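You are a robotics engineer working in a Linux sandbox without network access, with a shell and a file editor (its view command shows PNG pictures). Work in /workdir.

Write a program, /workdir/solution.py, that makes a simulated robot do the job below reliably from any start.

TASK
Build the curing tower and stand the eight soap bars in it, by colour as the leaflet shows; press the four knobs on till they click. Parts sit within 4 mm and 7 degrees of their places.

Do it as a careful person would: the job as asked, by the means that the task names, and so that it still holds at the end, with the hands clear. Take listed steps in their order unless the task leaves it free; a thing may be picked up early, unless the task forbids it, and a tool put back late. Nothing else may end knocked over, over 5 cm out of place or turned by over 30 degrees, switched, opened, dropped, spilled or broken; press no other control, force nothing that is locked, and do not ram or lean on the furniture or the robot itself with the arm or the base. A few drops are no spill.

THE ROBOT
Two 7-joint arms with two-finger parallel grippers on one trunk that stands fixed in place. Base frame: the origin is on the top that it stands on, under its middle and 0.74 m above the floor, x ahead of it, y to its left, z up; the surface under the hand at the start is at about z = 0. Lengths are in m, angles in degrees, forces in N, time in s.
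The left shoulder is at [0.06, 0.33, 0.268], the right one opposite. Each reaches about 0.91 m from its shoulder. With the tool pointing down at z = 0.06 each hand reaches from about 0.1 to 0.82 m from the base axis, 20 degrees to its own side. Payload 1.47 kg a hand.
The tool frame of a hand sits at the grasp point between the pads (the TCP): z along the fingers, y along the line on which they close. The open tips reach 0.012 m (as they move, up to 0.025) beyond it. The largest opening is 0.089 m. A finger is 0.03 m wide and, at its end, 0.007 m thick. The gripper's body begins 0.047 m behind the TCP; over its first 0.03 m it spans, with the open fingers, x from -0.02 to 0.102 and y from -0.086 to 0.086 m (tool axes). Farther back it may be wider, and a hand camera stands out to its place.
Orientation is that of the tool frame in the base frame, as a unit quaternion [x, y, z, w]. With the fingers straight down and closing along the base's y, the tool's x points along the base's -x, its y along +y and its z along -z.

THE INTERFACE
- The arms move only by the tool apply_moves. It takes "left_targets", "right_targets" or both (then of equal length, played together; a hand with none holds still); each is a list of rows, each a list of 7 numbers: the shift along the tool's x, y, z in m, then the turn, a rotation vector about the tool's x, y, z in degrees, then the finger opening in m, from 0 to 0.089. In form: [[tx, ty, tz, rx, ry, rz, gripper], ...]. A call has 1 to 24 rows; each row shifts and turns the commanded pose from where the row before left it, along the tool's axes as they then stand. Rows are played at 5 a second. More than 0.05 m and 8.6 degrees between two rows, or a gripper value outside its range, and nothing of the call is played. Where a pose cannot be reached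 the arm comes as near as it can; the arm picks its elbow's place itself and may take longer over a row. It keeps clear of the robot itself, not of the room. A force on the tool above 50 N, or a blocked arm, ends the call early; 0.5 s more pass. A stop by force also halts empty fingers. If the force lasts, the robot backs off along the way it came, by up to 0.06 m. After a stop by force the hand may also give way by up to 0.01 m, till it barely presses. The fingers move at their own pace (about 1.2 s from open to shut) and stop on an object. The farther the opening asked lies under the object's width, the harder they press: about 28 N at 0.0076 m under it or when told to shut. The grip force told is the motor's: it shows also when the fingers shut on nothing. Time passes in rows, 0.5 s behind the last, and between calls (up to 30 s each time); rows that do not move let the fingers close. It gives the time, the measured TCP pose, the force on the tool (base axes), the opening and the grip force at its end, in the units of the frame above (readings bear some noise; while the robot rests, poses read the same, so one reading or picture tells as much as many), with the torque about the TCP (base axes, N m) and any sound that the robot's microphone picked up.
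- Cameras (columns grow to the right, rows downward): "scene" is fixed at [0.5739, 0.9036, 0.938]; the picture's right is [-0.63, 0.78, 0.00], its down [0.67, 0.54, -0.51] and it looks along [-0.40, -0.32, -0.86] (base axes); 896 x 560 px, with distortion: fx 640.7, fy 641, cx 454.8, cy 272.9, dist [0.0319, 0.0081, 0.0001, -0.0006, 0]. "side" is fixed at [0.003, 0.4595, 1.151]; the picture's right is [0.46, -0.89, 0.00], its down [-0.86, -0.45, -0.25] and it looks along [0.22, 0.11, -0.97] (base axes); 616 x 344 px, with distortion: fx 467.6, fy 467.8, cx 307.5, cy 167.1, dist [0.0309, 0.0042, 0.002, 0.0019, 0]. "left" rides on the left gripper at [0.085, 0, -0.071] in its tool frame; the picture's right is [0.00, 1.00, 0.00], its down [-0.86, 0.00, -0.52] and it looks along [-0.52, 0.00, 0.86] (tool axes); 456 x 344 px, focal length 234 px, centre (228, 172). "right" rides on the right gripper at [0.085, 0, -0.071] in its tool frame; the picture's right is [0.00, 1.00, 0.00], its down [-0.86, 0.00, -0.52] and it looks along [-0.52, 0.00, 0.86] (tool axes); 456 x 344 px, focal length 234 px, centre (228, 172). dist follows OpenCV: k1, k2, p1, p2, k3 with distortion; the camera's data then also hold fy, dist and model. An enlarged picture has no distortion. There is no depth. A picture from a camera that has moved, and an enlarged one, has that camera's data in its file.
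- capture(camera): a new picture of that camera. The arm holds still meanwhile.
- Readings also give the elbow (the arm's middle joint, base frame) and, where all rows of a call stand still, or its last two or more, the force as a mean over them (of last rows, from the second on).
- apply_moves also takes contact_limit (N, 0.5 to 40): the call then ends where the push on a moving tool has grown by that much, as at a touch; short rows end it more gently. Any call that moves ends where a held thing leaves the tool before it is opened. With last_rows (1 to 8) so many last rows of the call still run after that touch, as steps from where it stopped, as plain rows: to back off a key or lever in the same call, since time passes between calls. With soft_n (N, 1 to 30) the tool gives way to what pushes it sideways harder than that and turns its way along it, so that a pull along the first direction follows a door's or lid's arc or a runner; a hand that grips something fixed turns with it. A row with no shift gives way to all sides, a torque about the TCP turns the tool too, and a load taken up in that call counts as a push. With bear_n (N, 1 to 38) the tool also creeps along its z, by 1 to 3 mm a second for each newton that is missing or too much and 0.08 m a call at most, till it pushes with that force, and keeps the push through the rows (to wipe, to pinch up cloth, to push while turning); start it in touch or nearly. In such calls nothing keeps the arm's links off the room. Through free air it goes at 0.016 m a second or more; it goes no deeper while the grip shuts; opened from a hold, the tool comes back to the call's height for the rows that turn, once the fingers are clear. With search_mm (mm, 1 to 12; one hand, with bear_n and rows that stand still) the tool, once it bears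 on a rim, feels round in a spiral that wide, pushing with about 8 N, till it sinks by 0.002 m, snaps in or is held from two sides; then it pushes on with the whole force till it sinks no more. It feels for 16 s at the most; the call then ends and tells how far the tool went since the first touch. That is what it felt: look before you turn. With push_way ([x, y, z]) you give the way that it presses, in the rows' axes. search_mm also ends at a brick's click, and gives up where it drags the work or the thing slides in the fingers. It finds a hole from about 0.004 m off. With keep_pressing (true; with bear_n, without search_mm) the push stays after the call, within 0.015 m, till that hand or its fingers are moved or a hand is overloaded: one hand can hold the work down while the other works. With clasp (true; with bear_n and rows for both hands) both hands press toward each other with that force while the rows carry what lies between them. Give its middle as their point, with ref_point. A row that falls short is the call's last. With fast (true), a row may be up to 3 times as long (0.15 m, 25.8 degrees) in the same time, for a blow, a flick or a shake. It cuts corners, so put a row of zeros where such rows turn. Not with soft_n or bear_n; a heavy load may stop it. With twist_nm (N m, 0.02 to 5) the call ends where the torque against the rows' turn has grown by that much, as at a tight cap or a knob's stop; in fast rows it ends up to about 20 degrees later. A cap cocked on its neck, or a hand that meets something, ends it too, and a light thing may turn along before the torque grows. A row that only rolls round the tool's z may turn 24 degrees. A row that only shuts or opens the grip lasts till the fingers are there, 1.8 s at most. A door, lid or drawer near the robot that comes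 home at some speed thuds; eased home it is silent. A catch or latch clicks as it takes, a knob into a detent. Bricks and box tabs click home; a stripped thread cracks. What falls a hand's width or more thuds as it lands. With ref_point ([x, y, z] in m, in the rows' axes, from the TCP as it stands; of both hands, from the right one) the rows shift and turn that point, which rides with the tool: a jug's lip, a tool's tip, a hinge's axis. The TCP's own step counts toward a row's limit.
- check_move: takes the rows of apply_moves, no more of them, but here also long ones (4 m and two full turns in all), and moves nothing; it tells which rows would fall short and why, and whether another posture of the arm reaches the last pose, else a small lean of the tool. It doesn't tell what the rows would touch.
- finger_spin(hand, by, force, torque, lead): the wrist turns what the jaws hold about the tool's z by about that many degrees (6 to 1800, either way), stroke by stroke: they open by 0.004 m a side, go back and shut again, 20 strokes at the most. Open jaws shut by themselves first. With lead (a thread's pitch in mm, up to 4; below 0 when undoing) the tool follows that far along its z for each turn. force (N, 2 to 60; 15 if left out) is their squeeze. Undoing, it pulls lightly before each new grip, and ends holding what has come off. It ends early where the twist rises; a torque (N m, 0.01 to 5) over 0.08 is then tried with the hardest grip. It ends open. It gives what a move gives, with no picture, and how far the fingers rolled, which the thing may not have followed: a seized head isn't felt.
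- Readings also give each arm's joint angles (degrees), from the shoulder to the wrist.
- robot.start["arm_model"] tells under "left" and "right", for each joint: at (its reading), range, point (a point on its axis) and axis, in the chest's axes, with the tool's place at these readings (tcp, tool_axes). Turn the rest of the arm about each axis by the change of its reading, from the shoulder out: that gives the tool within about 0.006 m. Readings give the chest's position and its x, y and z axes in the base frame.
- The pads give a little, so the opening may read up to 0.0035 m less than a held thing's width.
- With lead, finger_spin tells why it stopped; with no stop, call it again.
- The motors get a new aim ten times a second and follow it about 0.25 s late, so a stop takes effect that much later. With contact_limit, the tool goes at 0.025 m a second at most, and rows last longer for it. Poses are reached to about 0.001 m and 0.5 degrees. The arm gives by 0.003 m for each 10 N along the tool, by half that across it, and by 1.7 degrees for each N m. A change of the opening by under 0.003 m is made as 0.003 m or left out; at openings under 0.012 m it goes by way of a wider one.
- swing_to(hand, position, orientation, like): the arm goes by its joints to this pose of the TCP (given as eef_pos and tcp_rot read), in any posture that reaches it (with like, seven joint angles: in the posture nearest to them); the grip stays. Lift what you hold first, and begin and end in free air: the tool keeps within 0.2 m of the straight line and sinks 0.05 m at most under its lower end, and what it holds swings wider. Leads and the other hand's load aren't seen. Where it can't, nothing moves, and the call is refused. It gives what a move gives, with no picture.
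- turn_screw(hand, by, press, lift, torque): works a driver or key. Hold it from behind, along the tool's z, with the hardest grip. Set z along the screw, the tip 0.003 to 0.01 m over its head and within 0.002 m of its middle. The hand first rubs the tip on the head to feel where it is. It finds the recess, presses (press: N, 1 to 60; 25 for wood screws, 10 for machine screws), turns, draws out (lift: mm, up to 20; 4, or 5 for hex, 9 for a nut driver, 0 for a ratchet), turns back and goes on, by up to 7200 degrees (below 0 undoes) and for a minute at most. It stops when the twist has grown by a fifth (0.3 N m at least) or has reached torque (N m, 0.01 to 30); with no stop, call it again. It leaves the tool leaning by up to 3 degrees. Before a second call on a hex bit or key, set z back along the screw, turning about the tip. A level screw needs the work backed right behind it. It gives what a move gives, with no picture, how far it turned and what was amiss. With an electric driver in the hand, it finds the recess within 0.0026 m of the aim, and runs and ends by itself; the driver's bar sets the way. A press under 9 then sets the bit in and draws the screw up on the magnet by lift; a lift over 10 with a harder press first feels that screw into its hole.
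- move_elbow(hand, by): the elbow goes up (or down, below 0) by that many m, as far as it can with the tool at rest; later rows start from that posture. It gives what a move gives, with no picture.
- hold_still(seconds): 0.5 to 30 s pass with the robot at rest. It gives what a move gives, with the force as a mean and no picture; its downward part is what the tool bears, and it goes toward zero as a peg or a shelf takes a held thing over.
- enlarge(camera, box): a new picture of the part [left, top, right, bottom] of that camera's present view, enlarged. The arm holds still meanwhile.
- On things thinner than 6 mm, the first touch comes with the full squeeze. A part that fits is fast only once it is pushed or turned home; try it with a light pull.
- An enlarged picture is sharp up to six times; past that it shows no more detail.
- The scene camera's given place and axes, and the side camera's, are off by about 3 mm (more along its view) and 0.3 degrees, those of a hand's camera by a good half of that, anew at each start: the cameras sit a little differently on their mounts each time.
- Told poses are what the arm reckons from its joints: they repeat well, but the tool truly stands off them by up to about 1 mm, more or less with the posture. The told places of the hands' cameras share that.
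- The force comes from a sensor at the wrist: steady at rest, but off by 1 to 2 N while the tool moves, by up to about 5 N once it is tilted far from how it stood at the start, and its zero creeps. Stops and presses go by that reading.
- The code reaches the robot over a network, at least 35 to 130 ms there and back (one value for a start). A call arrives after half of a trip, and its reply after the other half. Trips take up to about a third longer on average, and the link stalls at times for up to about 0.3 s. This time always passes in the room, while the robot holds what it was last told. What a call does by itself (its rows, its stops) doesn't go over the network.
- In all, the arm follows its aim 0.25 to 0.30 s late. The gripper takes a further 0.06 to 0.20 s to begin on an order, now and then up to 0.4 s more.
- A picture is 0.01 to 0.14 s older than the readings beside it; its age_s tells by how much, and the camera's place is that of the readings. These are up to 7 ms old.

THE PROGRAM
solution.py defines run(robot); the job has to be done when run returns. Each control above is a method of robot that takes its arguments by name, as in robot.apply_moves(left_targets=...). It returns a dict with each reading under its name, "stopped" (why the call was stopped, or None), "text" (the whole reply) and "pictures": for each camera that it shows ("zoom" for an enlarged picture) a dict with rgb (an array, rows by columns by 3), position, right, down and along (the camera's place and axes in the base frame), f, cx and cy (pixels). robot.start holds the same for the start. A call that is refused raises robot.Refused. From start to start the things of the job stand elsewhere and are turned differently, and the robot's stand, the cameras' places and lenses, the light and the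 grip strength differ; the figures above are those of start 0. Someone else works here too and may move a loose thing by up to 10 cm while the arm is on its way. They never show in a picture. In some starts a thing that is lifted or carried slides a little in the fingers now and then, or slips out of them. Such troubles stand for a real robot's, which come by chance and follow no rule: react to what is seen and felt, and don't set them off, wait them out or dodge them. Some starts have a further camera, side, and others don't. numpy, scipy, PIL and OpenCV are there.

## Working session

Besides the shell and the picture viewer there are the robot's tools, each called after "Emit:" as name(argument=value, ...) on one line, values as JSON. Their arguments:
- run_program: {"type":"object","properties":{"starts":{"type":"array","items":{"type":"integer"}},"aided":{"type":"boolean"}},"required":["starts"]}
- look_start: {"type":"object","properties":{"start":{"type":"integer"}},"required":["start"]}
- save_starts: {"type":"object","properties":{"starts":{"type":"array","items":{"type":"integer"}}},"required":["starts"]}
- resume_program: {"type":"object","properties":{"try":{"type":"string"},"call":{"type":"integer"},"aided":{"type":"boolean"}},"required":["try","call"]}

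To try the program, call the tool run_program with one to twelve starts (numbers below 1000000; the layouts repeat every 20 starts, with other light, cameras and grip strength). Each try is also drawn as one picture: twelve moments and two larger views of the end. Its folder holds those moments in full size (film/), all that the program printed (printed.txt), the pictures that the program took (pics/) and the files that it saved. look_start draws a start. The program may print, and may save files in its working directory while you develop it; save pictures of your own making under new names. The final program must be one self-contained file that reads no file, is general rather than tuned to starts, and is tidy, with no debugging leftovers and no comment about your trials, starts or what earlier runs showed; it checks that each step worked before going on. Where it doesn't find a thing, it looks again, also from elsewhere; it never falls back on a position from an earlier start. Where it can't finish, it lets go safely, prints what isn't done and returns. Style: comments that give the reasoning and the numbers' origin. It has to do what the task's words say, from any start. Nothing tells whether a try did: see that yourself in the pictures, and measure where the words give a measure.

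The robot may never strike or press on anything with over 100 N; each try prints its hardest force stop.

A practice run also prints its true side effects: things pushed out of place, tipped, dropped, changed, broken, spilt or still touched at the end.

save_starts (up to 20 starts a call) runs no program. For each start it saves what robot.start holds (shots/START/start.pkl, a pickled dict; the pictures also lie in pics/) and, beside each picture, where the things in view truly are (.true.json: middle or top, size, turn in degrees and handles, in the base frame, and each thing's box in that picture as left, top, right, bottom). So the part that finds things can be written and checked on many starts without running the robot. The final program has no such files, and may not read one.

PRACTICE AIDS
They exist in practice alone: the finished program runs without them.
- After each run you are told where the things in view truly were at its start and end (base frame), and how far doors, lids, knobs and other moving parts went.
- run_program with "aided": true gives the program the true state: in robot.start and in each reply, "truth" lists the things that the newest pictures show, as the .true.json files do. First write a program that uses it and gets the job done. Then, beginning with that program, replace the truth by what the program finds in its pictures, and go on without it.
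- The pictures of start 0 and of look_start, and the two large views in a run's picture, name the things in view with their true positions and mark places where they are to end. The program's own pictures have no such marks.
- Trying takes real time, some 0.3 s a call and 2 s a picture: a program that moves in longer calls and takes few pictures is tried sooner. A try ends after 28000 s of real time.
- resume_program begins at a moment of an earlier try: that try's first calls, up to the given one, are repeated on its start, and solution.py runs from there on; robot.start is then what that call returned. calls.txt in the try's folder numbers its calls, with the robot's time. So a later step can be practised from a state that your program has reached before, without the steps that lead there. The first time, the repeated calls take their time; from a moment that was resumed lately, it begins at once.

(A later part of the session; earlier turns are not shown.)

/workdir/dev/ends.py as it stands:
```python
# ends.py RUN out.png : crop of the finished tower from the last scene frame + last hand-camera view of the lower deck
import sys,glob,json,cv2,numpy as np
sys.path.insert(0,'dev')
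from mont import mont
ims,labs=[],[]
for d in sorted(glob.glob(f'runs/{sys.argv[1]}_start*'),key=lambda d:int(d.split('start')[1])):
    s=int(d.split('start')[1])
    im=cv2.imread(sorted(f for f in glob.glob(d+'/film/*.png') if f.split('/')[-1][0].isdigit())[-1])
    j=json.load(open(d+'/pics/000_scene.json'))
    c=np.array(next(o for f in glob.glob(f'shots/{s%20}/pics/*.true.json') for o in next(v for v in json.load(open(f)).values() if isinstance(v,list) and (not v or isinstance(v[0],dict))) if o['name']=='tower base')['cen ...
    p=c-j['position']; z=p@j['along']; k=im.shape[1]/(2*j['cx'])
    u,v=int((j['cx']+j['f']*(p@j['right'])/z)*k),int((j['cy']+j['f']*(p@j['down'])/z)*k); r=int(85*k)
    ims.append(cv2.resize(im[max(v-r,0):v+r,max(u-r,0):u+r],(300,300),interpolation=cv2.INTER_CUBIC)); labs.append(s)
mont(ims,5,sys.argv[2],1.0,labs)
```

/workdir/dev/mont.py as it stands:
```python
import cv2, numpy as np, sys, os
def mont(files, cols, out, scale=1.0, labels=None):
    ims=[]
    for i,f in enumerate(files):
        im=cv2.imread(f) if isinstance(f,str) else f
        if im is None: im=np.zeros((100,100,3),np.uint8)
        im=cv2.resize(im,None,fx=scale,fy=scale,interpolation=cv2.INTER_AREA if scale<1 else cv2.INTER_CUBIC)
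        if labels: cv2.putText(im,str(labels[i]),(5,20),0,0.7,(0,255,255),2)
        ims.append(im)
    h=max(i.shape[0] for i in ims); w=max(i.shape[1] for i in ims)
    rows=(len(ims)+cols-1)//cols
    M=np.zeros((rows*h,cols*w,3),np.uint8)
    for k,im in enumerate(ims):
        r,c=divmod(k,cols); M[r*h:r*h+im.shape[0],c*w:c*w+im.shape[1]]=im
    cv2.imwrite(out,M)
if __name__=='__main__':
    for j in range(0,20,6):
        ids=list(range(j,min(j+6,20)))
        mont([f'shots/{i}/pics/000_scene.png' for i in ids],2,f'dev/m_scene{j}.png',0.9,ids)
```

View /workdir/pics/late138.png

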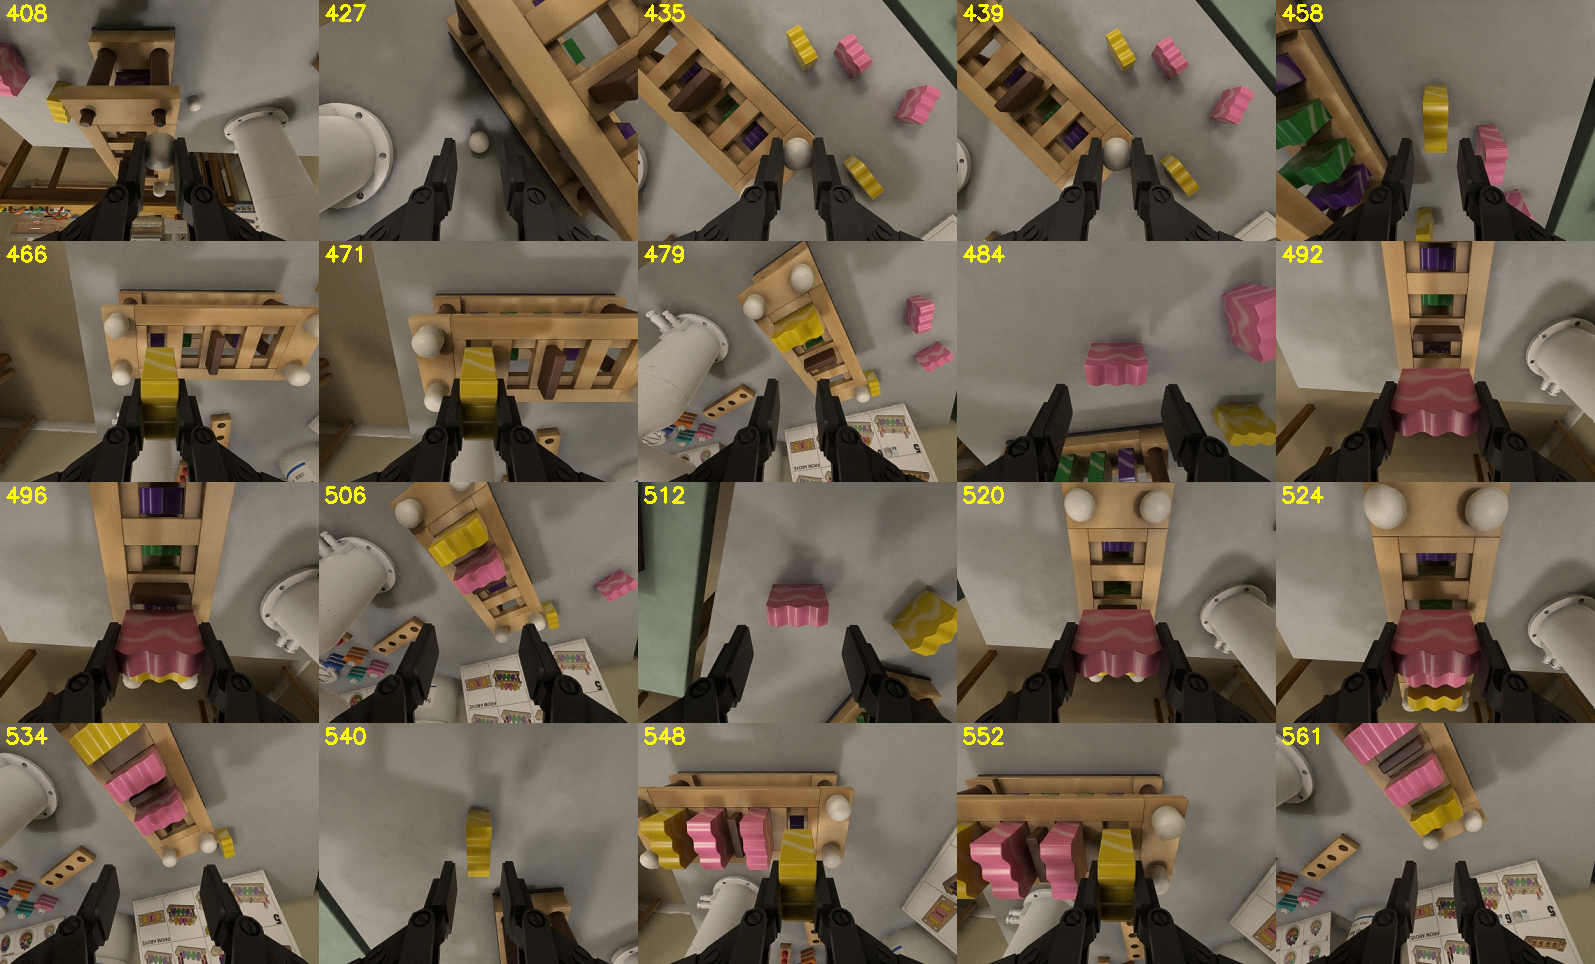

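Emit:
run_program(starts=[140,141,142,143,144,145,146,147,148,149], aided=false)

```text
start 140: the program ran to its end; ended at 820 s after 493 calls; force stops 0; side effects: none; picture: runs/039_start140/film.png
truly, at the start (base frame, m): tower base middle [0.215, 0.5, 0.017], turned -90.0 degrees; slatted shelf middle [0.359, 0.511, 0.019], turned -97.0 degrees; tower post middle [0.24, 0.306, 0.066], turned -90.0 degrees; tower post middle [0.24, 0.254, 0.066], turned -90.0 degrees; tower post middle [0.24, 0.202, 0.066], turned -90.0 degrees; tower post middle [0.24, 0.15, 0.066], turned -90.0 degrees; purple soap bar middle [0.098, 0.617, 0.024], turned -63.0 degrees; green soap bar middle [0.368, 0.701, 0.024], turned -133.0 degrees; green soap bar middle [0.071, 0.744, 0.024], turned 135.0 degrees; purple soap bar middle [0.39, 0.781, 0.024], turned 155.0 degrees; yellow soap bar middle [0.179, 0.754, 0.024], turned -112.0 degrees; pink soap bar middle [0.268, 0.84, 0.024], turned -87.0 degrees; pink soap bar middle [0.159, 0.687, 0.024], turned -115.0 degrees; yellow soap bar middle [0.251, 0.658, 0.024], turned -89.0 degrees; post knob middle [0.09, 0.446, 0.012], turned 23.0 degrees; post knob middle [0.34, 0.319, 0.012], turned -11.0 degrees
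truly, at the end (base frame, m): tower base middle [0.215, 0.5, 0.017], turned -90.0 degrees; slatted shelf middle [0.214, 0.5, 0.123], turned -90.0 degrees; tower post middle [0.183, 0.392, 0.072], turned -58.0 degrees; tower post middle [0.246, 0.392, 0.072], turned -29.0 degrees; tower post middle [0.246, 0.608, 0.072], turned 75.0 degrees; tower post middle [0.184, 0.608, 0.072], turned 13.0 degrees; purple soap bar middle [0.215, 0.435, 0.041], turned -90.0 degrees; green soap bar middle [0.215, 0.477, 0.041], turned -90.0 degrees; green soap bar middle [0.215, 0.524, 0.041], turned 90.0 degrees; purple soap bar middle [0.215, 0.566, 0.041], turned 90.0 degrees; yellow soap bar middle [0.215, 0.434, 0.137], turned 90.0 degrees; pink soap bar middle [0.214, 0.476, 0.137], turned -90.0 degrees; pink soap bar middle [0.215, 0.524, 0.137], turned -90.0 degrees; yellow soap bar middle [0.214, 0.566, 0.137], turned -90.0 degrees; post knob middle [0.184, 0.609, 0.132], turned -22.0 degrees; post knob middle [0.183, 0.392, 0.132], turned 19.0 degrees
The tower is complete.

start 141: the program ran to its end; ended at 749 s after 491 calls; force stops 0; side effects: none; picture: runs/039_start141/film.png
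truly, at the start (base frame, m): tower base middle [0.213, 0.293, 0.017], turned -92.0 degrees; slatted shelf middle [0.375, 0.29, 0.019], turned 106.0 degrees; tower post middle [0.21, 0.114, 0.066], turned -82.0 degrees; tower post middle [0.217, 0.062, 0.066], turned -82.0 degrees; tower post middle [0.224, 0.011, 0.066], turned -82.0 degrees; tower post middle [0.231, -0.041, 0.066], turned -82.0 degrees; purple soap bar middle [0.003, 0.429, 0.024], turned 44.0 degrees; green soap bar middle [0.364, 0.49, 0.024], turned -72.0 degrees; green soap bar middle [0.061, 0.516, 0.024], turned 137.0 degrees; purple soap bar middle [0.321, 0.558, 0.024], turned -56.0 degrees; yellow soap bar middle [0.198, 0.49, 0.024], turned -83.0 degrees; pink soap bar middle [0.372, 0.638, 0.024], turned 66.0 degrees; pink soap bar middle [0.17, 0.549, 0.024], turned -73.0 degrees; yellow soap bar middle [0.279, 0.461, 0.024], turned -94.0 degrees; post knob middle [0.417, 0.117, 0.012], turned 23.0 degrees; post knob middle [0.295, -0.048, 0.012], turned 150.0 degrees
truly, at the end (base frame, m): tower base middle [0.212, 0.293, 0.017], turned -92.0 degrees; slatted shelf middle [0.212, 0.292, 0.123], turned 88.0 degrees; tower post middle [0.239, 0.184, 0.072], turned -51.0 degrees; tower post middle [0.177, 0.186, 0.072], turned -10.0 degrees; tower post middle [0.247, 0.4, 0.072], turned -9.0 degrees; tower post middle [0.186, 0.402, 0.072], turned -26.0 degrees; purple soap bar middle [0.214, 0.359, 0.041], turned -92.0 degrees; green soap bar middle [0.211, 0.269, 0.041], turned 88.0 degrees; green soap bar middle [0.213, 0.317, 0.041], turned 87.0 degrees; purple soap bar middle [0.209, 0.227, 0.041], turned 88.0 degrees; yellow soap bar middle [0.209, 0.227, 0.137], turned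 -92.0 degrees; pink soap bar middle [0.213, 0.316, 0.137], turned 88.0 degrees; pink soap bar middle [0.211, 0.268, 0.137], turned -92.0 degrees; yellow soap bar middle [0.214, 0.358, 0.137], turned -92.0 degrees; post knob middle [0.186, 0.402, 0.132], turned 141.0 degrees; post knob middle [0.176, 0.186, 0.132], turned 148.0 degrees
The tower is complete.

start 142: the program ran to its end; ended at 817 s after 498 calls; force stops 0; side effects: none; picture: runs/039_start142/film.png
truly, at the start (base frame, m): tower base middle [0.203, 0.412, 0.017], turned -93.0 degrees; slatted shelf middle [0.369, 0.382, 0.019], turned -98.0 degrees; tower post middle [0.25, 0.213, 0.066], turned -83.0 degrees; tower post middle [0.257, 0.162, 0.066], turned -83.0 degrees; tower post middle [0.263, 0.11, 0.066], turned -83.0 degrees; tower post middle [0.269, 0.058, 0.066], turned -83.0 degrees; purple soap bar middle [0.081, 0.511, 0.024], turned 31.0 degrees; green soap bar middle [0.377, 0.618, 0.024], turned -109.0 degrees; green soap bar middle [0.213, 0.693, 0.024], turned -173.0 degrees; purple soap bar middle [0.298, 0.623, 0.024], turned -95.0 degrees; yellow soap bar middle [0.085, 0.612, 0.024], turned -79.0 degrees; pink soap bar middle [0.371, 0.712, 0.024], turned -65.0 degrees; pink soap bar middle [0.14, 0.692, 0.024], turned 98.0 degrees; yellow soap bar middle [0.201, 0.601, 0.024], turned 55.0 degrees; post knob middle [0.159, 0.114, 0.012], turned 142.0 degrees; post knob middle [0.075, 0.185, 0.012], turned -177.0 degrees
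truly, at the end (base frame, m): tower base middle [0.203, 0.412, 0.017], turned -93.0 degrees; slatted shelf middle [0.204, 0.412, 0.123], turned -93.0 degrees; tower post middle [0.23, 0.303, 0.072], turned -85.0 degrees; tower post middle [0.167, 0.305, 0.072], turned 20.0 degrees; tower post middle [0.24, 0.518, 0.072], turned 5.0 degrees; tower post middle [0.178, 0.521, 0.072], turned 51.0 degrees; purple soap bar middle [0.2, 0.346, 0.041], turned -93.0 degrees; green soap bar middle [0.202, 0.387, 0.041], turned 87.0 degrees; green soap bar middle [0.204, 0.435, 0.041], turned 87.0 degrees; purple soap bar middle [0.206, 0.477, 0.041], turned -93.0 degrees; yellow soap bar middle [0.201, 0.346, 0.137], turned -92.0 degrees; pink soap bar middle [0.205, 0.435, 0.137], turned -92.0 degrees; pink soap bar middle [0.203, 0.388, 0.137], turned 87.0 degrees; yellow soap bar middle [0.207, 0.478, 0.137], turned -93.0 degrees; post knob middle [0.167, 0.305, 0.132], turned -175.0 degrees; post knob middle [0.178, 0.521, 0.132], turned -75.0 degrees
The tower is complete.

start 143: the program ran to its end; ended at 795 s after 497 calls; force stops 0; side effects: none; picture: runs/039_start143/film.png
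truly, at the start (base frame, m): tower base middle [0.224, 0.396, 0.017], turned 84.0 degrees; slatted shelf middle [0.385, 0.509, 0.019], turned 89.0 degrees; tower post middle [0.201, 0.209, 0.066], turned -96.0 degrees; tower post middle [0.195, 0.157, 0.066], turned -96.0 degrees; tower post middle [0.19, 0.105, 0.066], turned -96.0 degrees; tower post middle [0.184, 0.054, 0.066], turned -96.0 degrees; purple soap bar middle [0.02, 0.497, 0.024], turned -121.0 degrees; green soap bar middle [0.2, 0.681, 0.024], turned -101.0 degrees; green soap bar middle [0.179, 0.748, 0.024], turned 3.0 degrees; purple soap bar middle [0.319, 0.668, 0.024], turned -88.0 degrees; yellow soap bar middle [0.102, 0.565, 0.024], turned -99.0 degrees; pink soap bar middle [0.29, 0.73, 0.024], turned -55.0 degrees; pink soap bar middle [0.131, 0.667, 0.024], turned -1.0 degrees; yellow soap bar middle [0.258, 0.58, 0.024], turned -121.0 degrees; post knob middle [0.259, 0.223, 0.012], turned 54.0 degrees; post knob middle [0.321, 0.297, 0.012], turned 2.0 degrees
truly, at the end (base frame, m): tower base middle [0.223, 0.396, 0.017], turned 83.0 degrees; slatted shelf middle [0.223, 0.396, 0.123], turned 84.0 degrees; tower post middle [0.179, 0.293, 0.072], turned -75.0 degrees; tower post middle [0.242, 0.285, 0.072], turned -42.0 degrees; tower post middle [0.267, 0.5, 0.072], turned 2.0 degrees; tower post middle [0.205, 0.507, 0.072], turned 17.0 degrees; purple soap bar middle [0.216, 0.331, 0.041], turned 82.0 degrees; green soap bar middle [0.221, 0.373, 0.041], turned 83.0 degrees; green soap bar middle [0.225, 0.42, 0.041], turned 83.0 degrees; purple soap bar middle [0.23, 0.462, 0.041], turned -97.0 degrees; yellow soap bar middle [0.216, 0.33, 0.137], turned 84.0 degrees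; pink soap bar middle [0.226, 0.42, 0.137], turned -97.0 degrees; pink soap bar middle [0.22, 0.372, 0.137], turned -97.0 degrees; yellow soap bar middle [0.23, 0.462, 0.137], turned 83.0 degrees; post knob middle [0.205, 0.507, 0.132], turned 137.0 degrees; post knob middle [0.179, 0.293, 0.132], turned -5.0 degrees
The tower is complete.

start 144: the program ran to its end; ended at 814 s after 486 calls; force stops 0; side effects: none; picture: runs/039_start144/film.png
truly, at the start (base frame, m): tower base middle [0.243, 0.391, 0.017], turned -93.0 degrees; slatted shelf middle [0.403, 0.537, 0.019], turned 94.0 degrees; tower post middle [0.288, 0.189, 0.066], turned -118.0 degrees; tower post middle [0.264, 0.144, 0.066], turned -118.0 degrees; tower post middle [0.239, 0.098, 0.066], turned -118.0 degrees; tower post middle [0.215, 0.052, 0.066], turned -118.0 degrees; purple soap bar middle [0.13, 0.526, 0.024], turned -150.0 degrees; green soap bar middle [0.208, 0.577, 0.024], turned -94.0 degrees; green soap bar middle [0.047, 0.724, 0.024], turned -112.0 degrees; purple soap bar middle [0.297, 0.638, 0.024], turned -79.0 degrees; yellow soap bar middle [0.087, 0.612, 0.024], turned -109.0 degrees; pink soap bar middle [0.258, 0.704, 0.024], turned -78.0 degrees; pink soap bar middle [0.178, 0.652, 0.024], turned 67.0 degrees; yellow soap bar middle [0.302, 0.555, 0.024], turned -89.0 degrees; post knob middle [0.106, 0.421, 0.012], turned -73.0 degrees; post knob middle [0.102, 0.207, 0.012], turned 177.0 degrees
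truly, at the end (base frame, m): tower base middle [0.243, 0.391, 0.017], turned -93.0 degrees; slatted shelf middle [0.243, 0.392, 0.123], turned 88.0 degrees; tower post middle [0.269, 0.282, 0.072], turned -91.0 degrees; tower post middle [0.207, 0.285, 0.072], turned -60.0 degrees; tower post middle [0.279, 0.498, 0.072], turned -30.0 degrees; tower post middle [0.217, 0.501, 0.072], turned -15.0 degrees; purple soap bar middle [0.24, 0.326, 0.041], turned 88.0 degrees; green soap bar middle [0.241, 0.368, 0.041], turned -93.0 degrees; green soap bar middle [0.244, 0.415, 0.041], turned 88.0 degrees; purple soap bar middle [0.245, 0.457, 0.041], turned -92.0 degrees; yellow soap bar middle [0.241, 0.326, 0.137], turned 88.0 degrees; pink soap bar middle [0.244, 0.417, 0.137], turned -92.0 degrees; pink soap bar middle [0.241, 0.368, 0.137], turned 88.0 degrees; yellow soap bar middle [0.246, 0.457, 0.137], turned -92.0 degrees; post knob middle [0.217, 0.502, 0.132], turned -107.0 degrees; post knob middle [0.279, 0.498, 0.132], turned -96.0 degrees
The tower is complete.

start 145: the program ran to its end; ended at 854 s after 507 calls; force stops 0; side effects: none; picture: runs/039_start145/film.png
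truly, at the start (base frame, m): tower base middle [0.215, 0.2, 0.017], turned -90.0 degrees; slatted shelf middle [0.381, 0.207, 0.019], turned -96.0 degrees; tower post middle [0.26, 0.007, 0.066], turned -94.0 degrees; tower post middle [0.256, -0.044, 0.066], turned -94.0 degrees; tower post middle [0.252, -0.096, 0.066], turned -94.0 degrees; tower post middle [0.248, -0.148, 0.066], turned -94.0 degrees; purple soap bar middle [0.201, 0.375, 0.024], turned -94.0 degrees; green soap bar middle [0.413, 0.441, 0.024], turned -88.0 degrees; green soap bar middle [0.165, 0.547, 0.024], turned -98.0 degrees; purple soap bar middle [0.268, 0.447, 0.024], turned 111.0 degrees; yellow soap bar middle [0.155, 0.426, 0.024], turned -101.0 degrees; pink soap bar middle [0.357, 0.539, 0.024], turned -34.0 degrees; pink soap bar middle [0.188, 0.489, 0.024], turned -78.0 degrees; yellow soap bar middle [0.315, 0.383, 0.024], turned -95.0 degrees; post knob middle [0.05, -0.161, 0.012], turned 11.0 degrees; post knob middle [0.338, 0.031, 0.012], turned -24.0 degrees
truly, at the end (base frame, m): tower base middle [0.215, 0.2, 0.017], turned -90.0 degrees; slatted shelf middle [0.215, 0.199, 0.123], turned -90.0 degrees; tower post middle [0.246, 0.092, 0.072], turned -80.0 degrees; tower post middle [0.184, 0.092, 0.072], turned -95.0 degrees; tower post middle [0.246, 0.308, 0.072], turned -79.0 degrees; tower post middle [0.184, 0.308, 0.072], turned -50.0 degrees; purple soap bar middle [0.214, 0.265, 0.041], turned -90.0 degrees; green soap bar middle [0.214, 0.175, 0.041], turned -90.0 degrees; green soap bar middle [0.216, 0.224, 0.041], turned -90.0 degrees; purple soap bar middle [0.215, 0.134, 0.041], turned 90.0 degrees; yellow soap bar middle [0.215, 0.265, 0.137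], turned -90.0 degrees; pink soap bar middle [0.214, 0.176, 0.137], turned -90.0 degrees; pink soap bar middle [0.214, 0.224, 0.137], turned -90.0 degrees; yellow soap bar middle [0.215, 0.133, 0.137], turned -90.0 degrees; post knob middle [0.246, 0.307, 0.132], turned -4.0 degrees; post knob middle [0.246, 0.092, 0.132], turned -24.0 degrees
knob: the tower had to be looked at from on high
The tower is complete.

start 146: the program ran to its end; ended at 833 s after 498 calls; force stops 0; side effects: none; picture: runs/039_start146/film.png
truly, at the start (base frame, m): tower base middle [0.207, 0.298, 0.017], turned -91.0 degrees; slatted shelf middle [0.343, 0.3, 0.019], turned -90.0 degrees; tower post middle [0.21, 0.103, 0.066], turned -72.0 degrees; tower post middle [0.226, 0.054, 0.066], turned -72.0 degrees; tower post middle [0.242, 0.005, 0.066], turned -72.0 degrees; tower post middle [0.258, -0.045, 0.066], turned -72.0 degrees; purple soap bar middle [0.076, 0.425, 0.024], turned -84.0 degrees; green soap bar middle [0.378, 0.458, 0.024], turned 90.0 degrees; green soap bar middle [0.062, 0.609, 0.024], turned -124.0 degrees; purple soap bar middle [0.365, 0.552, 0.024], turned -64.0 degrees; yellow soap bar middle [0.212, 0.525, 0.024], turned -110.0 degrees; pink soap bar middle [0.273, 0.582, 0.024], turned -78.0 degrees; pink soap bar middle [0.157, 0.59, 0.024], turned -92.0 degrees; yellow soap bar middle [0.301, 0.5, 0.024], turned -87.0 degrees; post knob middle [0.408, 0.119, 0.012], turned -46.0 degrees; post knob middle [0.345, 0.087, 0.012], turned -44.0 degrees
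truly, at the end (base frame, m): tower base middle [0.205, 0.297, 0.017], turned -91.0 degrees; slatted shelf middle [0.204, 0.297, 0.123], turned -91.0 degrees; tower post middle [0.234, 0.189, 0.072], turned -46.0 degrees; tower post middle [0.172, 0.189, 0.072], turned -133.0 degrees; tower post middle [0.237, 0.404, 0.072], turned 48.0 degrees; tower post middle [0.175, 0.406, 0.072], turned 18.0 degrees; purple soap bar middle [0.205, 0.363, 0.041], turned -91.0 degrees; green soap bar middle [0.205, 0.273, 0.041], turned -91.0 degrees; green soap bar middle [0.205, 0.32, 0.041], turned 89.0 degrees; purple soap bar middle [0.204, 0.232, 0.041], turned -91.0 degrees; yellow soap bar middle [0.205, 0.364, 0.137], turned -91.0 degrees; pink soap bar middle [0.203, 0.273, 0.137], turned -91.0 degrees; pink soap bar middle [0.205, 0.321, 0.137], turned -91.0 degrees; yellow soap bar middle [0.204, 0.231, 0.137], turned -91.0 degrees; post knob middle [0.172, 0.189, 0.132], turned -17.0 degrees; post knob middle [0.237, 0.404, 0.132], turned 155.0 degrees
The tower is complete.

start 147: the program ran to its end; ended at 790 s after 497 calls; force stops 0; side effects: none; picture: runs/039_start147/film.png
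truly, at the start (base frame, m): tower base middle [0.196, 0.39, 0.017], turned -94.0 degrees; slatted shelf middle [0.385, 0.385, 0.019], turned -96.0 degrees; tower post middle [0.23, 0.199, 0.066], turned -91.0 degrees; tower post middle [0.229, 0.147, 0.066], turned -91.0 degrees; tower post middle [0.228, 0.095, 0.066], turned -91.0 degrees; tower post middle [0.228, 0.043, 0.066], turned -91.0 degrees; purple soap bar middle [0.115, 0.582, 0.024], turned -62.0 degrees; green soap bar middle [0.332, 0.626, 0.024], turned 101.0 degrees; green soap bar middle [0.15, 0.679, 0.024], turned -111.0 degrees; purple soap bar middle [0.306, 0.706, 0.024], turned -85.0 degrees; yellow soap bar middle [0.207, 0.608, 0.024], turned -58.0 degrees; pink soap bar middle [0.425, 0.722, 0.024], turned 157.0 degrees; pink soap bar middle [0.237, 0.702, 0.024], turned -30.0 degrees; yellow soap bar middle [0.33, 0.564, 0.024], turned -103.0 degrees; post knob middle [-0.026, 0.162, 0.012], turned -147.0 degrees; post knob middle [0.369, 0.169, 0.012], turned -169.0 degrees
truly, at the end (base frame, m): tower base middle [0.196, 0.391, 0.017], turned -94.0 degrees; slatted shelf middle [0.196, 0.391, 0.123], turned -94.0 degrees; tower post middle [0.219, 0.28, 0.072], turned -80.0 degrees; tower post middle [0.157, 0.285, 0.072], turned -21.0 degrees; tower post middle [0.235, 0.496, 0.072], turned 9.0 degrees; tower post middle [0.173, 0.501, 0.072], turned 26.0 degrees; purple soap bar middle [0.192, 0.325, 0.041], turned -95.0 degrees; green soap bar middle [0.194, 0.367, 0.041], turned 85.0 degrees; green soap bar middle [0.199, 0.415, 0.041], turned 86.0 degrees; purple soap bar middle [0.2, 0.457, 0.041], turned -95.0 degrees; yellow soap bar middle [0.201, 0.456, 0.137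], turned -94.0 degrees; pink soap bar middle [0.198, 0.415, 0.137], turned -94.0 degrees; pink soap bar middle [0.194, 0.366, 0.137], turned -94.0 degrees; yellow soap bar middle [0.192, 0.324, 0.137], turned -95.0 degrees; post knob middle [0.173, 0.501, 0.132], turned 13.0 degrees; post knob middle [0.219, 0.28, 0.132], turned -129.0 degrees
The tower is complete.

start 148: the program ran to its end; ended at 796 s after 493 calls; force stops 0; side effects: none; picture: runs/039_start148/film.png
truly, at the start (base frame, m): tower base middle [0.21, 0.392, 0.017], turned -81.0 degrees; slatted shelf middle [0.347, 0.4, 0.019], turned -89.0 degrees; tower post middle [0.246, 0.205, 0.066], turned -96.0 degrees; tower post middle [0.241, 0.154, 0.066], turned -96.0 degrees; tower post middle [0.236, 0.102, 0.066], turned -96.0 degrees; tower post middle [0.231, 0.05, 0.066], turned -96.0 degrees; purple soap bar middle [0.161, 0.57, 0.024], turned -102.0 degrees; green soap bar middle [0.315, 0.578, 0.024], turned -44.0 degrees; green soap bar middle [0.117, 0.655, 0.024], turned -22.0 degrees; purple soap bar middle [0.356, 0.669, 0.024], turned -51.0 degrees; yellow soap bar middle [0.073, 0.578, 0.024], turned -77.0 degrees; pink soap bar middle [0.355, 0.737, 0.024], turned 105.0 degrees; pink soap bar middle [0.238, 0.566, 0.024], turned 104.0 degrees; yellow soap bar middle [0.371, 0.59, 0.024], turned 5.0 degrees; post knob middle [0.064, 0.516, 0.012], turned 71.0 degrees; post knob middle [0.306, 0.157, 0.012], turned -100.0 degrees
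truly, at the end (base frame, m): tower base middle [0.209, 0.392, 0.017], turned -82.0 degrees; slatted shelf middle [0.209, 0.393, 0.123], turned -81.0 degrees; tower post middle [0.256, 0.29, 0.072], turned -47.0 degrees; tower post middle [0.194, 0.281, 0.072], turned -49.0 degrees; tower post middle [0.224, 0.504, 0.072], turned -15.0 degrees; tower post middle [0.162, 0.495, 0.072], turned 3.0 degrees; purple soap bar middle [0.219, 0.328, 0.041], turned -82.0 degrees; green soap bar middle [0.212, 0.369, 0.041], turned -82.0 degrees; green soap bar middle [0.205, 0.417, 0.041], turned 98.0 degrees; purple soap bar middle [0.199, 0.458, 0.041], turned 99.0 degrees; yellow soap bar middle [0.219, 0.327, 0.137], turned -81.0 degrees; pink soap bar middle [0.212, 0.369, 0.137], turned 99.0 degrees; pink soap bar middle [0.205, 0.417, 0.137], turned 99.0 degrees; yellow soap bar middle [0.199, 0.458, 0.137], turned 98.0 degrees; post knob middle [0.224, 0.504, 0.132], turned 34.0 degrees; post knob middle [0.256, 0.29, 0.132], turned -62.0 degrees
The tower is complete.

start 149: the program ran to its end; ended at 870 s after 536 calls; force stops 0; side effects: none; picture: runs/039_start149/film.png
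truly, at the start (base frame, m): tower base middle [0.232, 0.412, 0.017], turned -90.0 degrees; slatted shelf middle [0.397, 0.393, 0.019], turned 91.0 degrees; tower post middle [0.213, 0.215, 0.066], turned -89.0 degrees; tower post middle [0.214, 0.163, 0.066], turned -89.0 degrees; tower post middle [0.216, 0.111, 0.066], turned -89.0 degrees; tower post middle [0.217, 0.059, 0.066], turned -89.0 degrees; purple soap bar middle [0.092, 0.583, 0.024], turned -60.0 degrees; green soap bar middle [0.384, 0.598, 0.024], turned 94.0 degrees; green soap bar middle [0.101, 0.686, 0.024], turned 72.0 degrees; purple soap bar middle [0.33, 0.665, 0.024], turned 144.0 degrees; yellow soap bar middle [0.251, 0.601, 0.024], turned -97.0 degrees; pink soap bar middle [0.413, 0.654, 0.024], turned 61.0 degrees; pink soap bar middle [0.21, 0.665, 0.024], turned -79.0 degrees; yellow soap bar middle [0.32, 0.555, 0.024], turned 179.0 degrees; post knob middle [0.084, 0.165, 0.012], turned -70.0 degrees; post knob middle [0.136, 0.431, 0.012], turned 56.0 degrees
truly, at the end (base frame, m): tower base middle [0.232, 0.412, 0.017], turned -90.0 degrees; slatted shelf middle [0.232, 0.412, 0.123], turned 90.0 degrees; tower post middle [0.264, 0.304, 0.072], turned -57.0 degrees; tower post middle [0.202, 0.304, 0.072], turned -44.0 degrees; tower post middle [0.262, 0.52, 0.072], turned 16.0 degrees; tower post middle [0.2, 0.52, 0.072], turned 10.0 degrees; purple soap bar middle [0.233, 0.346, 0.041], turned -89.0 degrees; green soap bar middle [0.233, 0.388, 0.041], turned -89.0 degrees; green soap bar middle [0.232, 0.435, 0.041], turned -90.0 degrees; purple soap bar middle [0.231, 0.477, 0.041], turned 90.0 degrees; yellow soap bar middle [0.232, 0.346, 0.137], turned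 -90.0 degrees; pink soap bar middle [0.232, 0.436, 0.137], turned 90.0 degrees; pink soap bar middle [0.232, 0.388, 0.137], turned -90.0 degrees; yellow soap bar middle [0.231, 0.478, 0.137], turned 90.0 degrees; post knob middle [0.262, 0.52, 0.132], turned 58.0 degrees; post knob middle [0.2, 0.52, 0.132], turned 71.0 degrees
purple bar: the part slipped out of the fingers
The tower is complete.
```

```bash
cd /workdir; export OMP_NUM_THREADS=1; python3 dev/ends.py 039 pics/ends039.png; cmp solution.py dev/final_v2.py && echo same; sed -n 330,700p solution.py
```

```text
same
        warm, cool = red - blue, (2 * green - red - blue) / np.float32(np.sqrt(3))
        self.light = (red + green + blue) / 3
        self.hue, self.saturation = np.degrees(np.arctan2(cool, warm)), np.hypot(warm, cool)
        self.valid = np.pad(np.ones(np.subtract(self.light.shape, 4), np.float32), 2)
        self.half, self.maps = np.array(self.light.shape[::-1]) / 2, {}

    def project(self, points):
        local = (points - self.eye) @ self.pose[:3, :3]
        return local[..., :2] / np.maximum(local[..., 2:], 1e-3) * self.focal + self.middle

    def pixel_size(self, point):
        return max((point - self.eye) @ self.pose[:3, 2], 0.02) / self.focal

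    def covered(self, members):
        """The pixels that these solids, each with its pose, cover or nearly cover."""
        cover = np.zeros(self.light.shape, np.uint8)
        for solid, pose in members:
            hull = cv2.convexHull(self.project(carry(pose, solid.corners)).round().astype(np.int32))
            cv2.fillConvexPoly(cover, hull, 1)
            cv2.polylines(cover, [hull], True, 1, 5)
        return cover > 0

    def blank(self, solids, pose):
        self.valid[self.covered((solid, pose) for solid in solids)] = 0

    def blank_balls(self, centres, radii):
        for centre, radius in zip(centres, radii):
            if (centre - self.eye) @ self.pose[:3, 2] > 1.5 * radius:
                cv2.circle(self.valid, self.project(centre).astype(int).tolist(),
                           int(radius / self.pixel_size(centre)), 0, -1)

    def likeness(self, colour):
        """For each pixel, how well it agrees with the colour."""
        if colour not in self.maps:
            if colour == "black":
                like = ramp(self.light, -0.5, -1.2)
            elif colour == "grey":
                like = ramp(self.saturation, 0.26, 0.16) * ramp(self.light, -1.2, -0.9)
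            elif colour == "white":
                # White has the table's hue; it is only lighter than the table beside it.
                like = (self.light - 3 * np.maximum(self.saturation - 0.2, 0)) / 0.2
            else:
                hue, tolerance, begins, complete = COLOURS[colour]
                off = abs((self.hue - hue + 180) % 360 - 180) / tolerance
                # Deep shade beside wood takes on a little of its hue.
                tint = 0.2 * np.maximum(-0.3 - self.light, 0) * (colour == "wood")
                like = ramp(off, 1.4, 0.8) * ramp(self.saturation - tint, begins, complete)
                if colour == "brown":
                    like *= ramp(self.light, -0.25, -0.5)
            self.maps[colour] = like.astype(np.float32)
        return self.maps[colour]

    def darker(self, inner, outer):
        return np.clip((sample(self.light, outer) - sample(self.light, inner)) / 0.3, -1, 1)

    def contrast(self, colour, inner, outer):
        """How well pairs of pixels show the colour's border, and whether each pair counts."""
        if colour == "any":
            inside, outside = sample(self.rgb, inner) + 8, sample(self.rgb, outer) + 8
            step = ramp(norm(np.log(inside / outside), axis=-1), 0.1, 0.35)
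            return step, sample(self.valid, inner) * sample(self.valid, outer)
        like = self.likeness(colour.removeprefix("mark on "))
        step = sample(like, inner) - sample(like, outer)
        if colour.startswith("mark"):
            # Within a mark it is darker than round it, or of another colour.
            step = np.clip(np.maximum(self.darker(inner, outer), -step), 0, 1) * sample(like, outer)
        if colour == "brown":
            # Shaded wood passes for brown, but a post is darker still.
            step = np.maximum(step, self.darker(inner, outer) * sample(like, inner))
        if colour == "white":
            # A shadow's border is soft: its slope goes on beyond the pair, and is taken off.
            wide = sample(like, 2 * inner - outer) - sample(like, 2 * outer - inner)
            sharp = abs(step) - np.maximum((wide - step) * np.sign(step) / 2, 0)
            # The shaded side is darker than the table. In shadow both take on a warm tint.
            tint = 0.25 * ramp(sample(self.light, outer), -0.25, -0.9)
            step = (ramp(sharp, 0.1, 0.9) * ramp(sample(self.light, inner), -1.3, -1.0)
                    * ramp(sample(self.saturation, inner) - tint, 0.26, 0.16))
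        return step, sample(self.valid, inner) * sample(self.valid, outer)

    def edge_near(self, colour, pixels, normal, reach):
        """Along each normal, the offset of the likeliest border and how sure it is."""
        offsets = span(reach + 0.5, 0.5)
        line, across = pixels[:, None] + offsets[:, None] * normal[:, None], normal[:, None]
        slope = norm(sample(self.rgb, line + across / 2) - sample(self.rgb, line - across / 2),
                     axis=2)
        step, counts = self.contrast(colour, line - 1.6 * across, line + 1.6 * across)
        before, here, after = slope[:, :-2], slope[:, 1:-1], slope[:, 2:]
        sure = (np.maximum(step, 0) * counts)[:, 1:-1] * here / (here + 4)
        sure *= (here > before) & (here >= after)
        best = np.arange(len(pixels)), (sure / (1 + (offsets[1:-1] / reach) ** 2)).argmax(1)
        # The top of a parabola through the peak.
        fine = (before - after)[best] / np.minimum((before - 2 * here + after)[best], -1e-6) / 4
        return offsets[1:-1][best[1]] + np.clip(fine, -0.25, 0.25), sure[best]


@dataclass(eq=False)
class Thing:
    shape: Shape
    colour: str
    pose: np.ndarray = None

    @property
    def kind(self):
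        return self.shape, self.colour

    @property
    def centre(self):
        return carry(self.pose, self.shape.centre)

    @property
    def members(self):
        return [(solid, self.pose) for solid in self.shape.solids + self.shape.marks[:1]]


def crowd_of(things):
    return Crowd([member for thing in things for member in thing.members])


class Matcher:
    """Fits a thing to some views, heeding the other things that are in the way. Riders are
    those of the others that move with it; their outlines count too."""

    def __init__(self, thing, views, others=(), riders=()):
        self.shape, self.views = thing.shape, views
        self.pieces = []
        for piece in (thing, *riders):
            rest = [other for other in (thing, *others) if other is not piece]
            offset = np.eye(4) if piece is thing else inv(thing.pose) @ piece.pose
            alike = [other for other in rest if other.colour == piece.colour]
            self.pieces.append((piece, offset, crowd_of(rest), crowd_of(alike)))

    def outlines(self, pose, count, occlusion=True):
        """The visible stretches of outline: view, colour, points, outward, a pixel's size."""
        for view, (piece, offset, others, alike) in itertools.product(self.views, self.pieces):
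            shape, placed = piece.shape, pose @ offset
            centre = carry(placed, shape.centre)
            pixel = view.pixel_size(centre)
            if norm(view.project(centre) - view.half) > 300 + shape.radius / pixel:
                continue
            points, outward, mark = shape.outline(carry(inv(placed), view.eye),
                                                  int(count * shape.radius / self.shape.radius))
            points, outward = carry(placed, points), outward @ placed[:3, :3].T
            seen = np.ones(len(points), bool)
            if occlusion:
                # A border is lost behind another thing, and before one of the same colour.
                sight = unit(points - view.eye)
                seen = ~others.hides(view.eye, points - 4 * MM * sight, MM)
                seen &= mark | ~alike.hides(view.eye, points + 2 * pixel * outward + 0.2 * sight)
            ground = "grey" if shape is KNOB else "wood"
            # White is known by its step from the table's grey; off the table, any edge counts.
            body = "any" if shape is KNOB and centre[2] > 0.02 else piece.colour
            for colour, chosen in ((body, seen & ~mark), (f"mark on {ground}", seen & mark)):
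                if chosen.any():
                    yield view, colour, points[chosen], outward[chosen], pixel

    def scores(self, pose, shifts=np.zeros((1, 3)), slack=0.0, count=150):
        """For each shift of the pose, the share of the outline that the pictures show."""
        shown, tested = np.zeros(len(shifts)), np.zeros(len(shifts))
        for view, colour, points, outward, pixel in self.outlines(pose, count, not slack):
            moved, side = points + shifts[:, None], outward * max(slack, 1.6 * pixel)
            step, counts = view.contrast(colour, view.project(moved - side),
                                         view.project(moved + side))
            shown += (step * counts).sum(1)
            tested += counts.sum(1)
        # A pose that shows only a scrap of the outline proves little.
        return shown / np.maximum(tested, 0.3 * count * max(len(self.views), 1) ** 0.5)

    def times_in_view(self, pose):
        """The shares of the outline that the views could show, added up."""
        seen, whole = Counter(), Counter()
        for view, _, points, *_ in self.outlines(pose, 100):
            seen[view] += sample(view.valid, view.project(points)).sum()
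        for view, _, points, *_ in self.outlines(pose, 100, occlusion=False):
            whole[view] += len(points)
        return sum(seen[view] / whole[view] for view in whole)

    def edges(self, pose, reach):
        """The borders found within reach of the outline: view, points, the normals in the
        picture, how many pixels along them the borders lie, and how sure each is."""
        for view, colour, points, outward, pixel in self.outlines(pose, 200):
            pixels = view.project(points)
            along = view.project(points + 1e-4 * np.cross(outward, unit(points - view.eye)))
            normal = unit((along - pixels)[:, ::-1] * (1, -1))
            normal *= np.sign((normal * (view.project(points + 1e-4 * outward) - pixels))
                              .sum(1, keepdims=True))
            gap, sure = view.edge_near(colour, pixels, normal, max(2.0, reach / pixel))
            yield view, points, normal, gap, sure

    def snugness(self, pose):
        """Evidence for the pose that is fine enough to tell a bar's wavy top from its foot:
        each bit of outline speaks for it if it lies right on an edge, and else against it."""
        return sum((sure * np.exp(-gap ** 2) - 0.3).sum()
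                   for *_, gap, sure in self.edges(pose, 0)) / (200 * max(len(self.views), 1))

    def right_way(self, pose):
        """The pose, or else the same turned end for end. Parts seldom land upside down."""
        flipped = self.fit(pose @ self.shape.flip, UPRIGHT, RESTING, 0.004)
        return max(pose, flipped, key=lambda pose: self.snugness(pose) + 0.01 * pose[2, 2])

    def fit(self, pose, axes, spread, reach):
        """Gauss-Newton on the edges. spread: how far the pose may be off, along the axes
        (mm) and about them (degrees). reach: how far off an edge is looked for at first."""
        guess, motion = pose, np.zeros(6)
        pivot, prior = carry(pose, self.shape.centre), np.diag(1 / np.square(spread))
        if self.shape.round:
            # A turn about its own axis does not show, and is left as it is.
            prior[3:, 3:] += 100 * np.outer(axes @ pose[:3, 2], axes @ pose[:3, 2])
        for reach in reach * np.array([1, 0.7, 0.4, 0.2, 0.1, 0.0]):
            rows, gaps, weights = [np.zeros((0, 6))], [[]], [[]]
            for view, points, normal, gap, weight in self.edges(pose, reach):
                flows = np.array([np.broadcast_to(axis * MM, points.shape) for axis in axes]
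                                 + [np.cross(np.radians(axis), points - pivot) for axis in axes])
                rows.append(((view.project(points + 0.01 * flows) - view.project(points))
                             * normal).sum(2).T * 100)
                gaps.append(gap)
                weights.append(weight)
            rows, gaps, weights = np.vstack(rows), np.hstack(gaps), np.hstack(weights)
            step = np.zeros(6)
            for scale in (4, 2, 1, 0.7):
                # Edges count less the farther they lie from the fit. Neighbours share their
                # errors, so each is taken to be good to only 2 pixels.
                share = weights / (1 + ((gaps - rows @ step) / scale) ** 2) / 2 ** 2
                step = np.linalg.solve(rows.T * share @ rows + prior,
                                       rows.T * share @ gaps - prior @ motion)
            motion += step
            pose = shift(*motion[:3] @ axes * MM) @ about(pivot, turn(motion[3:] @ axes)) @ guess
        return pose

    def locate(self, guesses, axes, spread, reach, swing):
        """Searches within reach along the first two axes and within swing about the third.
        Gives the best pose and its score."""
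        step = max(reach / 7, 1.5 * MM)
        shifts = lattice(span(reach, step), span(reach, step)) @ axes[:2]
        found = []
        for guess in guesses:
            spins_freely = self.shape.round and abs(guess[:3, 2] @ axes[2]) > 0.99
            turns = [0] if spins_freely else span(swing, np.degrees(1.5 * step / self.shape.radius))
            for degrees in turns:
                pose = about(carry(guess, self.shape.centre), turn(axes[2], degrees)) @ guess
                scores = self.scores(pose, shifts, step, 60)
                found.append((scores.max(), shift(*shifts[scores.argmax()]) @ pose))
        found.sort(key=lambda entry: -entry[0])
        poses = [self.fit(pose, axes, spread, 2 * step) for _, pose in found[:2 * len(guesses)]]
        scores = [self.scores(pose)[0] for pose in poses]
        return poses[np.argmax(scores)], max(scores)

    def tumble(self, centre):
        """The likeliest poses for a thing about there that may lie any way at all."""
        step = np.degrees(0.016 / self.shape.radius)
        leans = lattice(span(100, step), span(100, step), [0])
        guesses = [shift(*centre) @ turn(lean) @ turn(Z, spin) @ shift(*-self.shape.centre)
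                   for lean in leans[norm(leans, axis=1) < 100]
                   for spin in np.arange(0, 1 if self.shape.round else 180, step)]
        return sorted(guesses, key=lambda pose: -self.scores(pose, slack=0.004, count=40)[0])[:4]

    def fit_freely(self, guesses):
        """The snuggest fit to be had from the guesses, either way round, and its score."""
        poses = [self.fit(pose, UPRIGHT, ANYHOW, 0.008) for pose in guesses]
        poses += [self.fit(pose @ self.shape.flip, UPRIGHT, ANYHOW, 0.008) for pose in poses]
        pose = self.fit(max(poses, key=self.snugness), UPRIGHT, ANYHOW, 0.004)
        return pose, self.scores(pose)[0]

    def follow(self, pose, axes, spread, searches):
        """Fits a thing that is most likely about where it is expected. Each search, of a
        reach and a swing, moves it farther only if the pictures are clearly for that."""
        best = self.fit(pose, axes, spread, 0.003)
        score = self.scores(best)[0]
        for reach, swing in searches:
            if score < 0.75:
                other, its_score = self.locate([pose], axes, np.multiply(spread, 3), reach, swing)
                if its_score > score + 0.1:
                    best, score = other, its_score
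        return best, score


# ---------------------------------------------------------------- the work place
SHOULDERS = {"left": np.array([0.06, 0.33, 0.268]), "right": np.array([0.06, -0.33, 0.268])}
# Fixed to the robot: each arm's column with its flange and plugs, and the camera mast.
COLUMN = Shape([lathe([(47, 0), (47, 200)]), lathe([(66, 0), (66, 16)]),
                box((-85, -40), (-35, 35), (10, 70))])
MAST = Shape([lathe([(54, 0), (54, 30), (36, 75)]), box((-132, 76), (-28, 28), (70, 108)),
              Solid(np.vstack([lattice((-20, 20), (-19, 19), (100,)),
                               lattice((-220, -180), (-19, 19), (900,))]))])

# Ahead of the robot and on its right stand walls, about 0.75 and 0.9 m from it.
WALLS = [box((700, 900), (-1000, 1500), (0, 1500)), box((-500, 900), (-1000, -850), (0, 1500))]

# A plan of the table, from its near edge to the leaflet. A knob spans 8 of its cells.
CELL = 0.003
PLAN_X, PLAN_Y = np.arange(-0.1, 0.56, CELL), np.arange(-0.28, 0.95, CELL)
PLAN = lattice(PLAN_X, PLAN_Y, [0.0]).reshape(len(PLAN_X), len(PLAN_Y), 3)
# Things that are no part of the job (cake slices, racks) are at most this high.
CLUTTER_HEIGHT = 0.06


def cell_of(points):
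    """Column and row in the plan."""
    return (points[..., 1::-1] - (PLAN_Y[0], PLAN_X[0])) / CELL


def footprint(shape, pose, size):
    """A picture of the shape from above, in cells, with its centre in the middle."""
    picture = np.zeros((2 * size + 1, 2 * size + 1), np.uint8)
    corners = (carry(pose, shape.corners) - carry(pose, shape.centre))[:, 1::-1] / CELL + size
    cv2.fillConvexPoly(picture, cv2.convexHull((corners * 16).astype(np.int32)), 1, shift=4)
    return picture


def disc(radius):
    return cv2.getStructuringElement(cv2.MORPH_ELLIPSE, (2 * round(radius / CELL) + 1,) * 2)


def top_view(views, colour, heights, in_the_way):
    """The views' mean likeness to the colour on level planes, and where there is any."""
    total, count = np.zeros((2,) + PLAN.shape[:2], np.float32)
    for view in views:
        coarse = PLAN[1::3, 1::3] + np.mean(heights) * Z
        hidden = in_the_way.hides(view.eye, coarse.reshape(-1, 3), 3 * MM)
        shown = cv2.resize(np.float32(~hidden.reshape(coarse.shape[:2])), PLAN.shape[1::-1])
        for height in heights:
            pixels = view.project(PLAN + height * Z)
            seen = sample(view.valid, pixels) * shown > 0.99
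            total += seen * np.clip(sample(view.likeness(colour), pixels), -2, 3)
            count += seen
    return total / np.maximum(count, 1), count > 0


def mean_under(window, values, seen):
    """The mean of what is seen in a sliding window; less where little of it is seen."""
    window, seen = np.float32(window / window.sum()), np.float32(seen)
    return cv2.filter2D(values * seen, -1, window) / np.maximum(cv2.filter2D(seen, -1, window), 0.7)


def likely_places(thing, rest, views, in_the_way, region):
    """Poses at which a patch of the thing's colour has about its footprint, best first."""
    shape = thing.shape
    heights = carry(rest, shape.corners)[:, 2]
    like, seen = top_view(views, thing.colour, np.linspace(heights.min(), heights.max(), 5)[1:4],
                          in_the_way)
    size = int(shape.radius / CELL) + 5
    upright = abs(rest[2, 2]) > 0.99
    yaws = np.arange(0, 1 if upright and shape.round else 180 if upright else 360,
                     np.degrees(0.012 / shape.radius))
    fits = []
    for yaw in yaws:
        inside = footprint(shape, turn(Z, yaw) @ rest, size)
        around = cv2.dilate(inside, disc(0.012)) - inside
        fits.append(mean_under(inside, like, seen) - mean_under(around, like, seen))
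    best, yaw_index = np.max(fits, 0) * region, np.argmax(fits, 0)
    if thing.colour == "white":
        # White stands out against any colour; only a white patch on grey can be a knob.
        grey, seen = top_view(views, "grey", [0.012], in_the_way)
        best *= ramp(mean_under(disc(0.02), grey, seen), 0.6, 0.9)
    peaks = np.argwhere((best > 0.2) & (best == cv2.dilate(best, disc(0.012))))
    return [shift(*PLAN[i, j]) @ turn(Z, yaws[yaw_index[i, j]]) @ rest
            for i, j in sorted(peaks, key=lambda peak: -best[tuple(peak)])]


def stray_patches(thing, views, known, top):
    """Points where the lines of sight meet, from different views, to patches of the thing's
    colour that no known thing accounts for. Those seen in most views come first."""
    lines = []
    for view in views:
        alike = view.covered(member for other in known if other.colour == thing.colour
                             for member in other.members)
        like = view.likeness(thing.colour) > 0.5
        if thing.colour == "white":
            # On wood, a knob is a patch of the table's own hue.
            like = (view.likeness("grey") > 0.5) & view.covered(
                member for other in known if other.colour == "wood" for member in other.members)
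        like = np.uint8(like & ~alike & (view.valid > 0))
```

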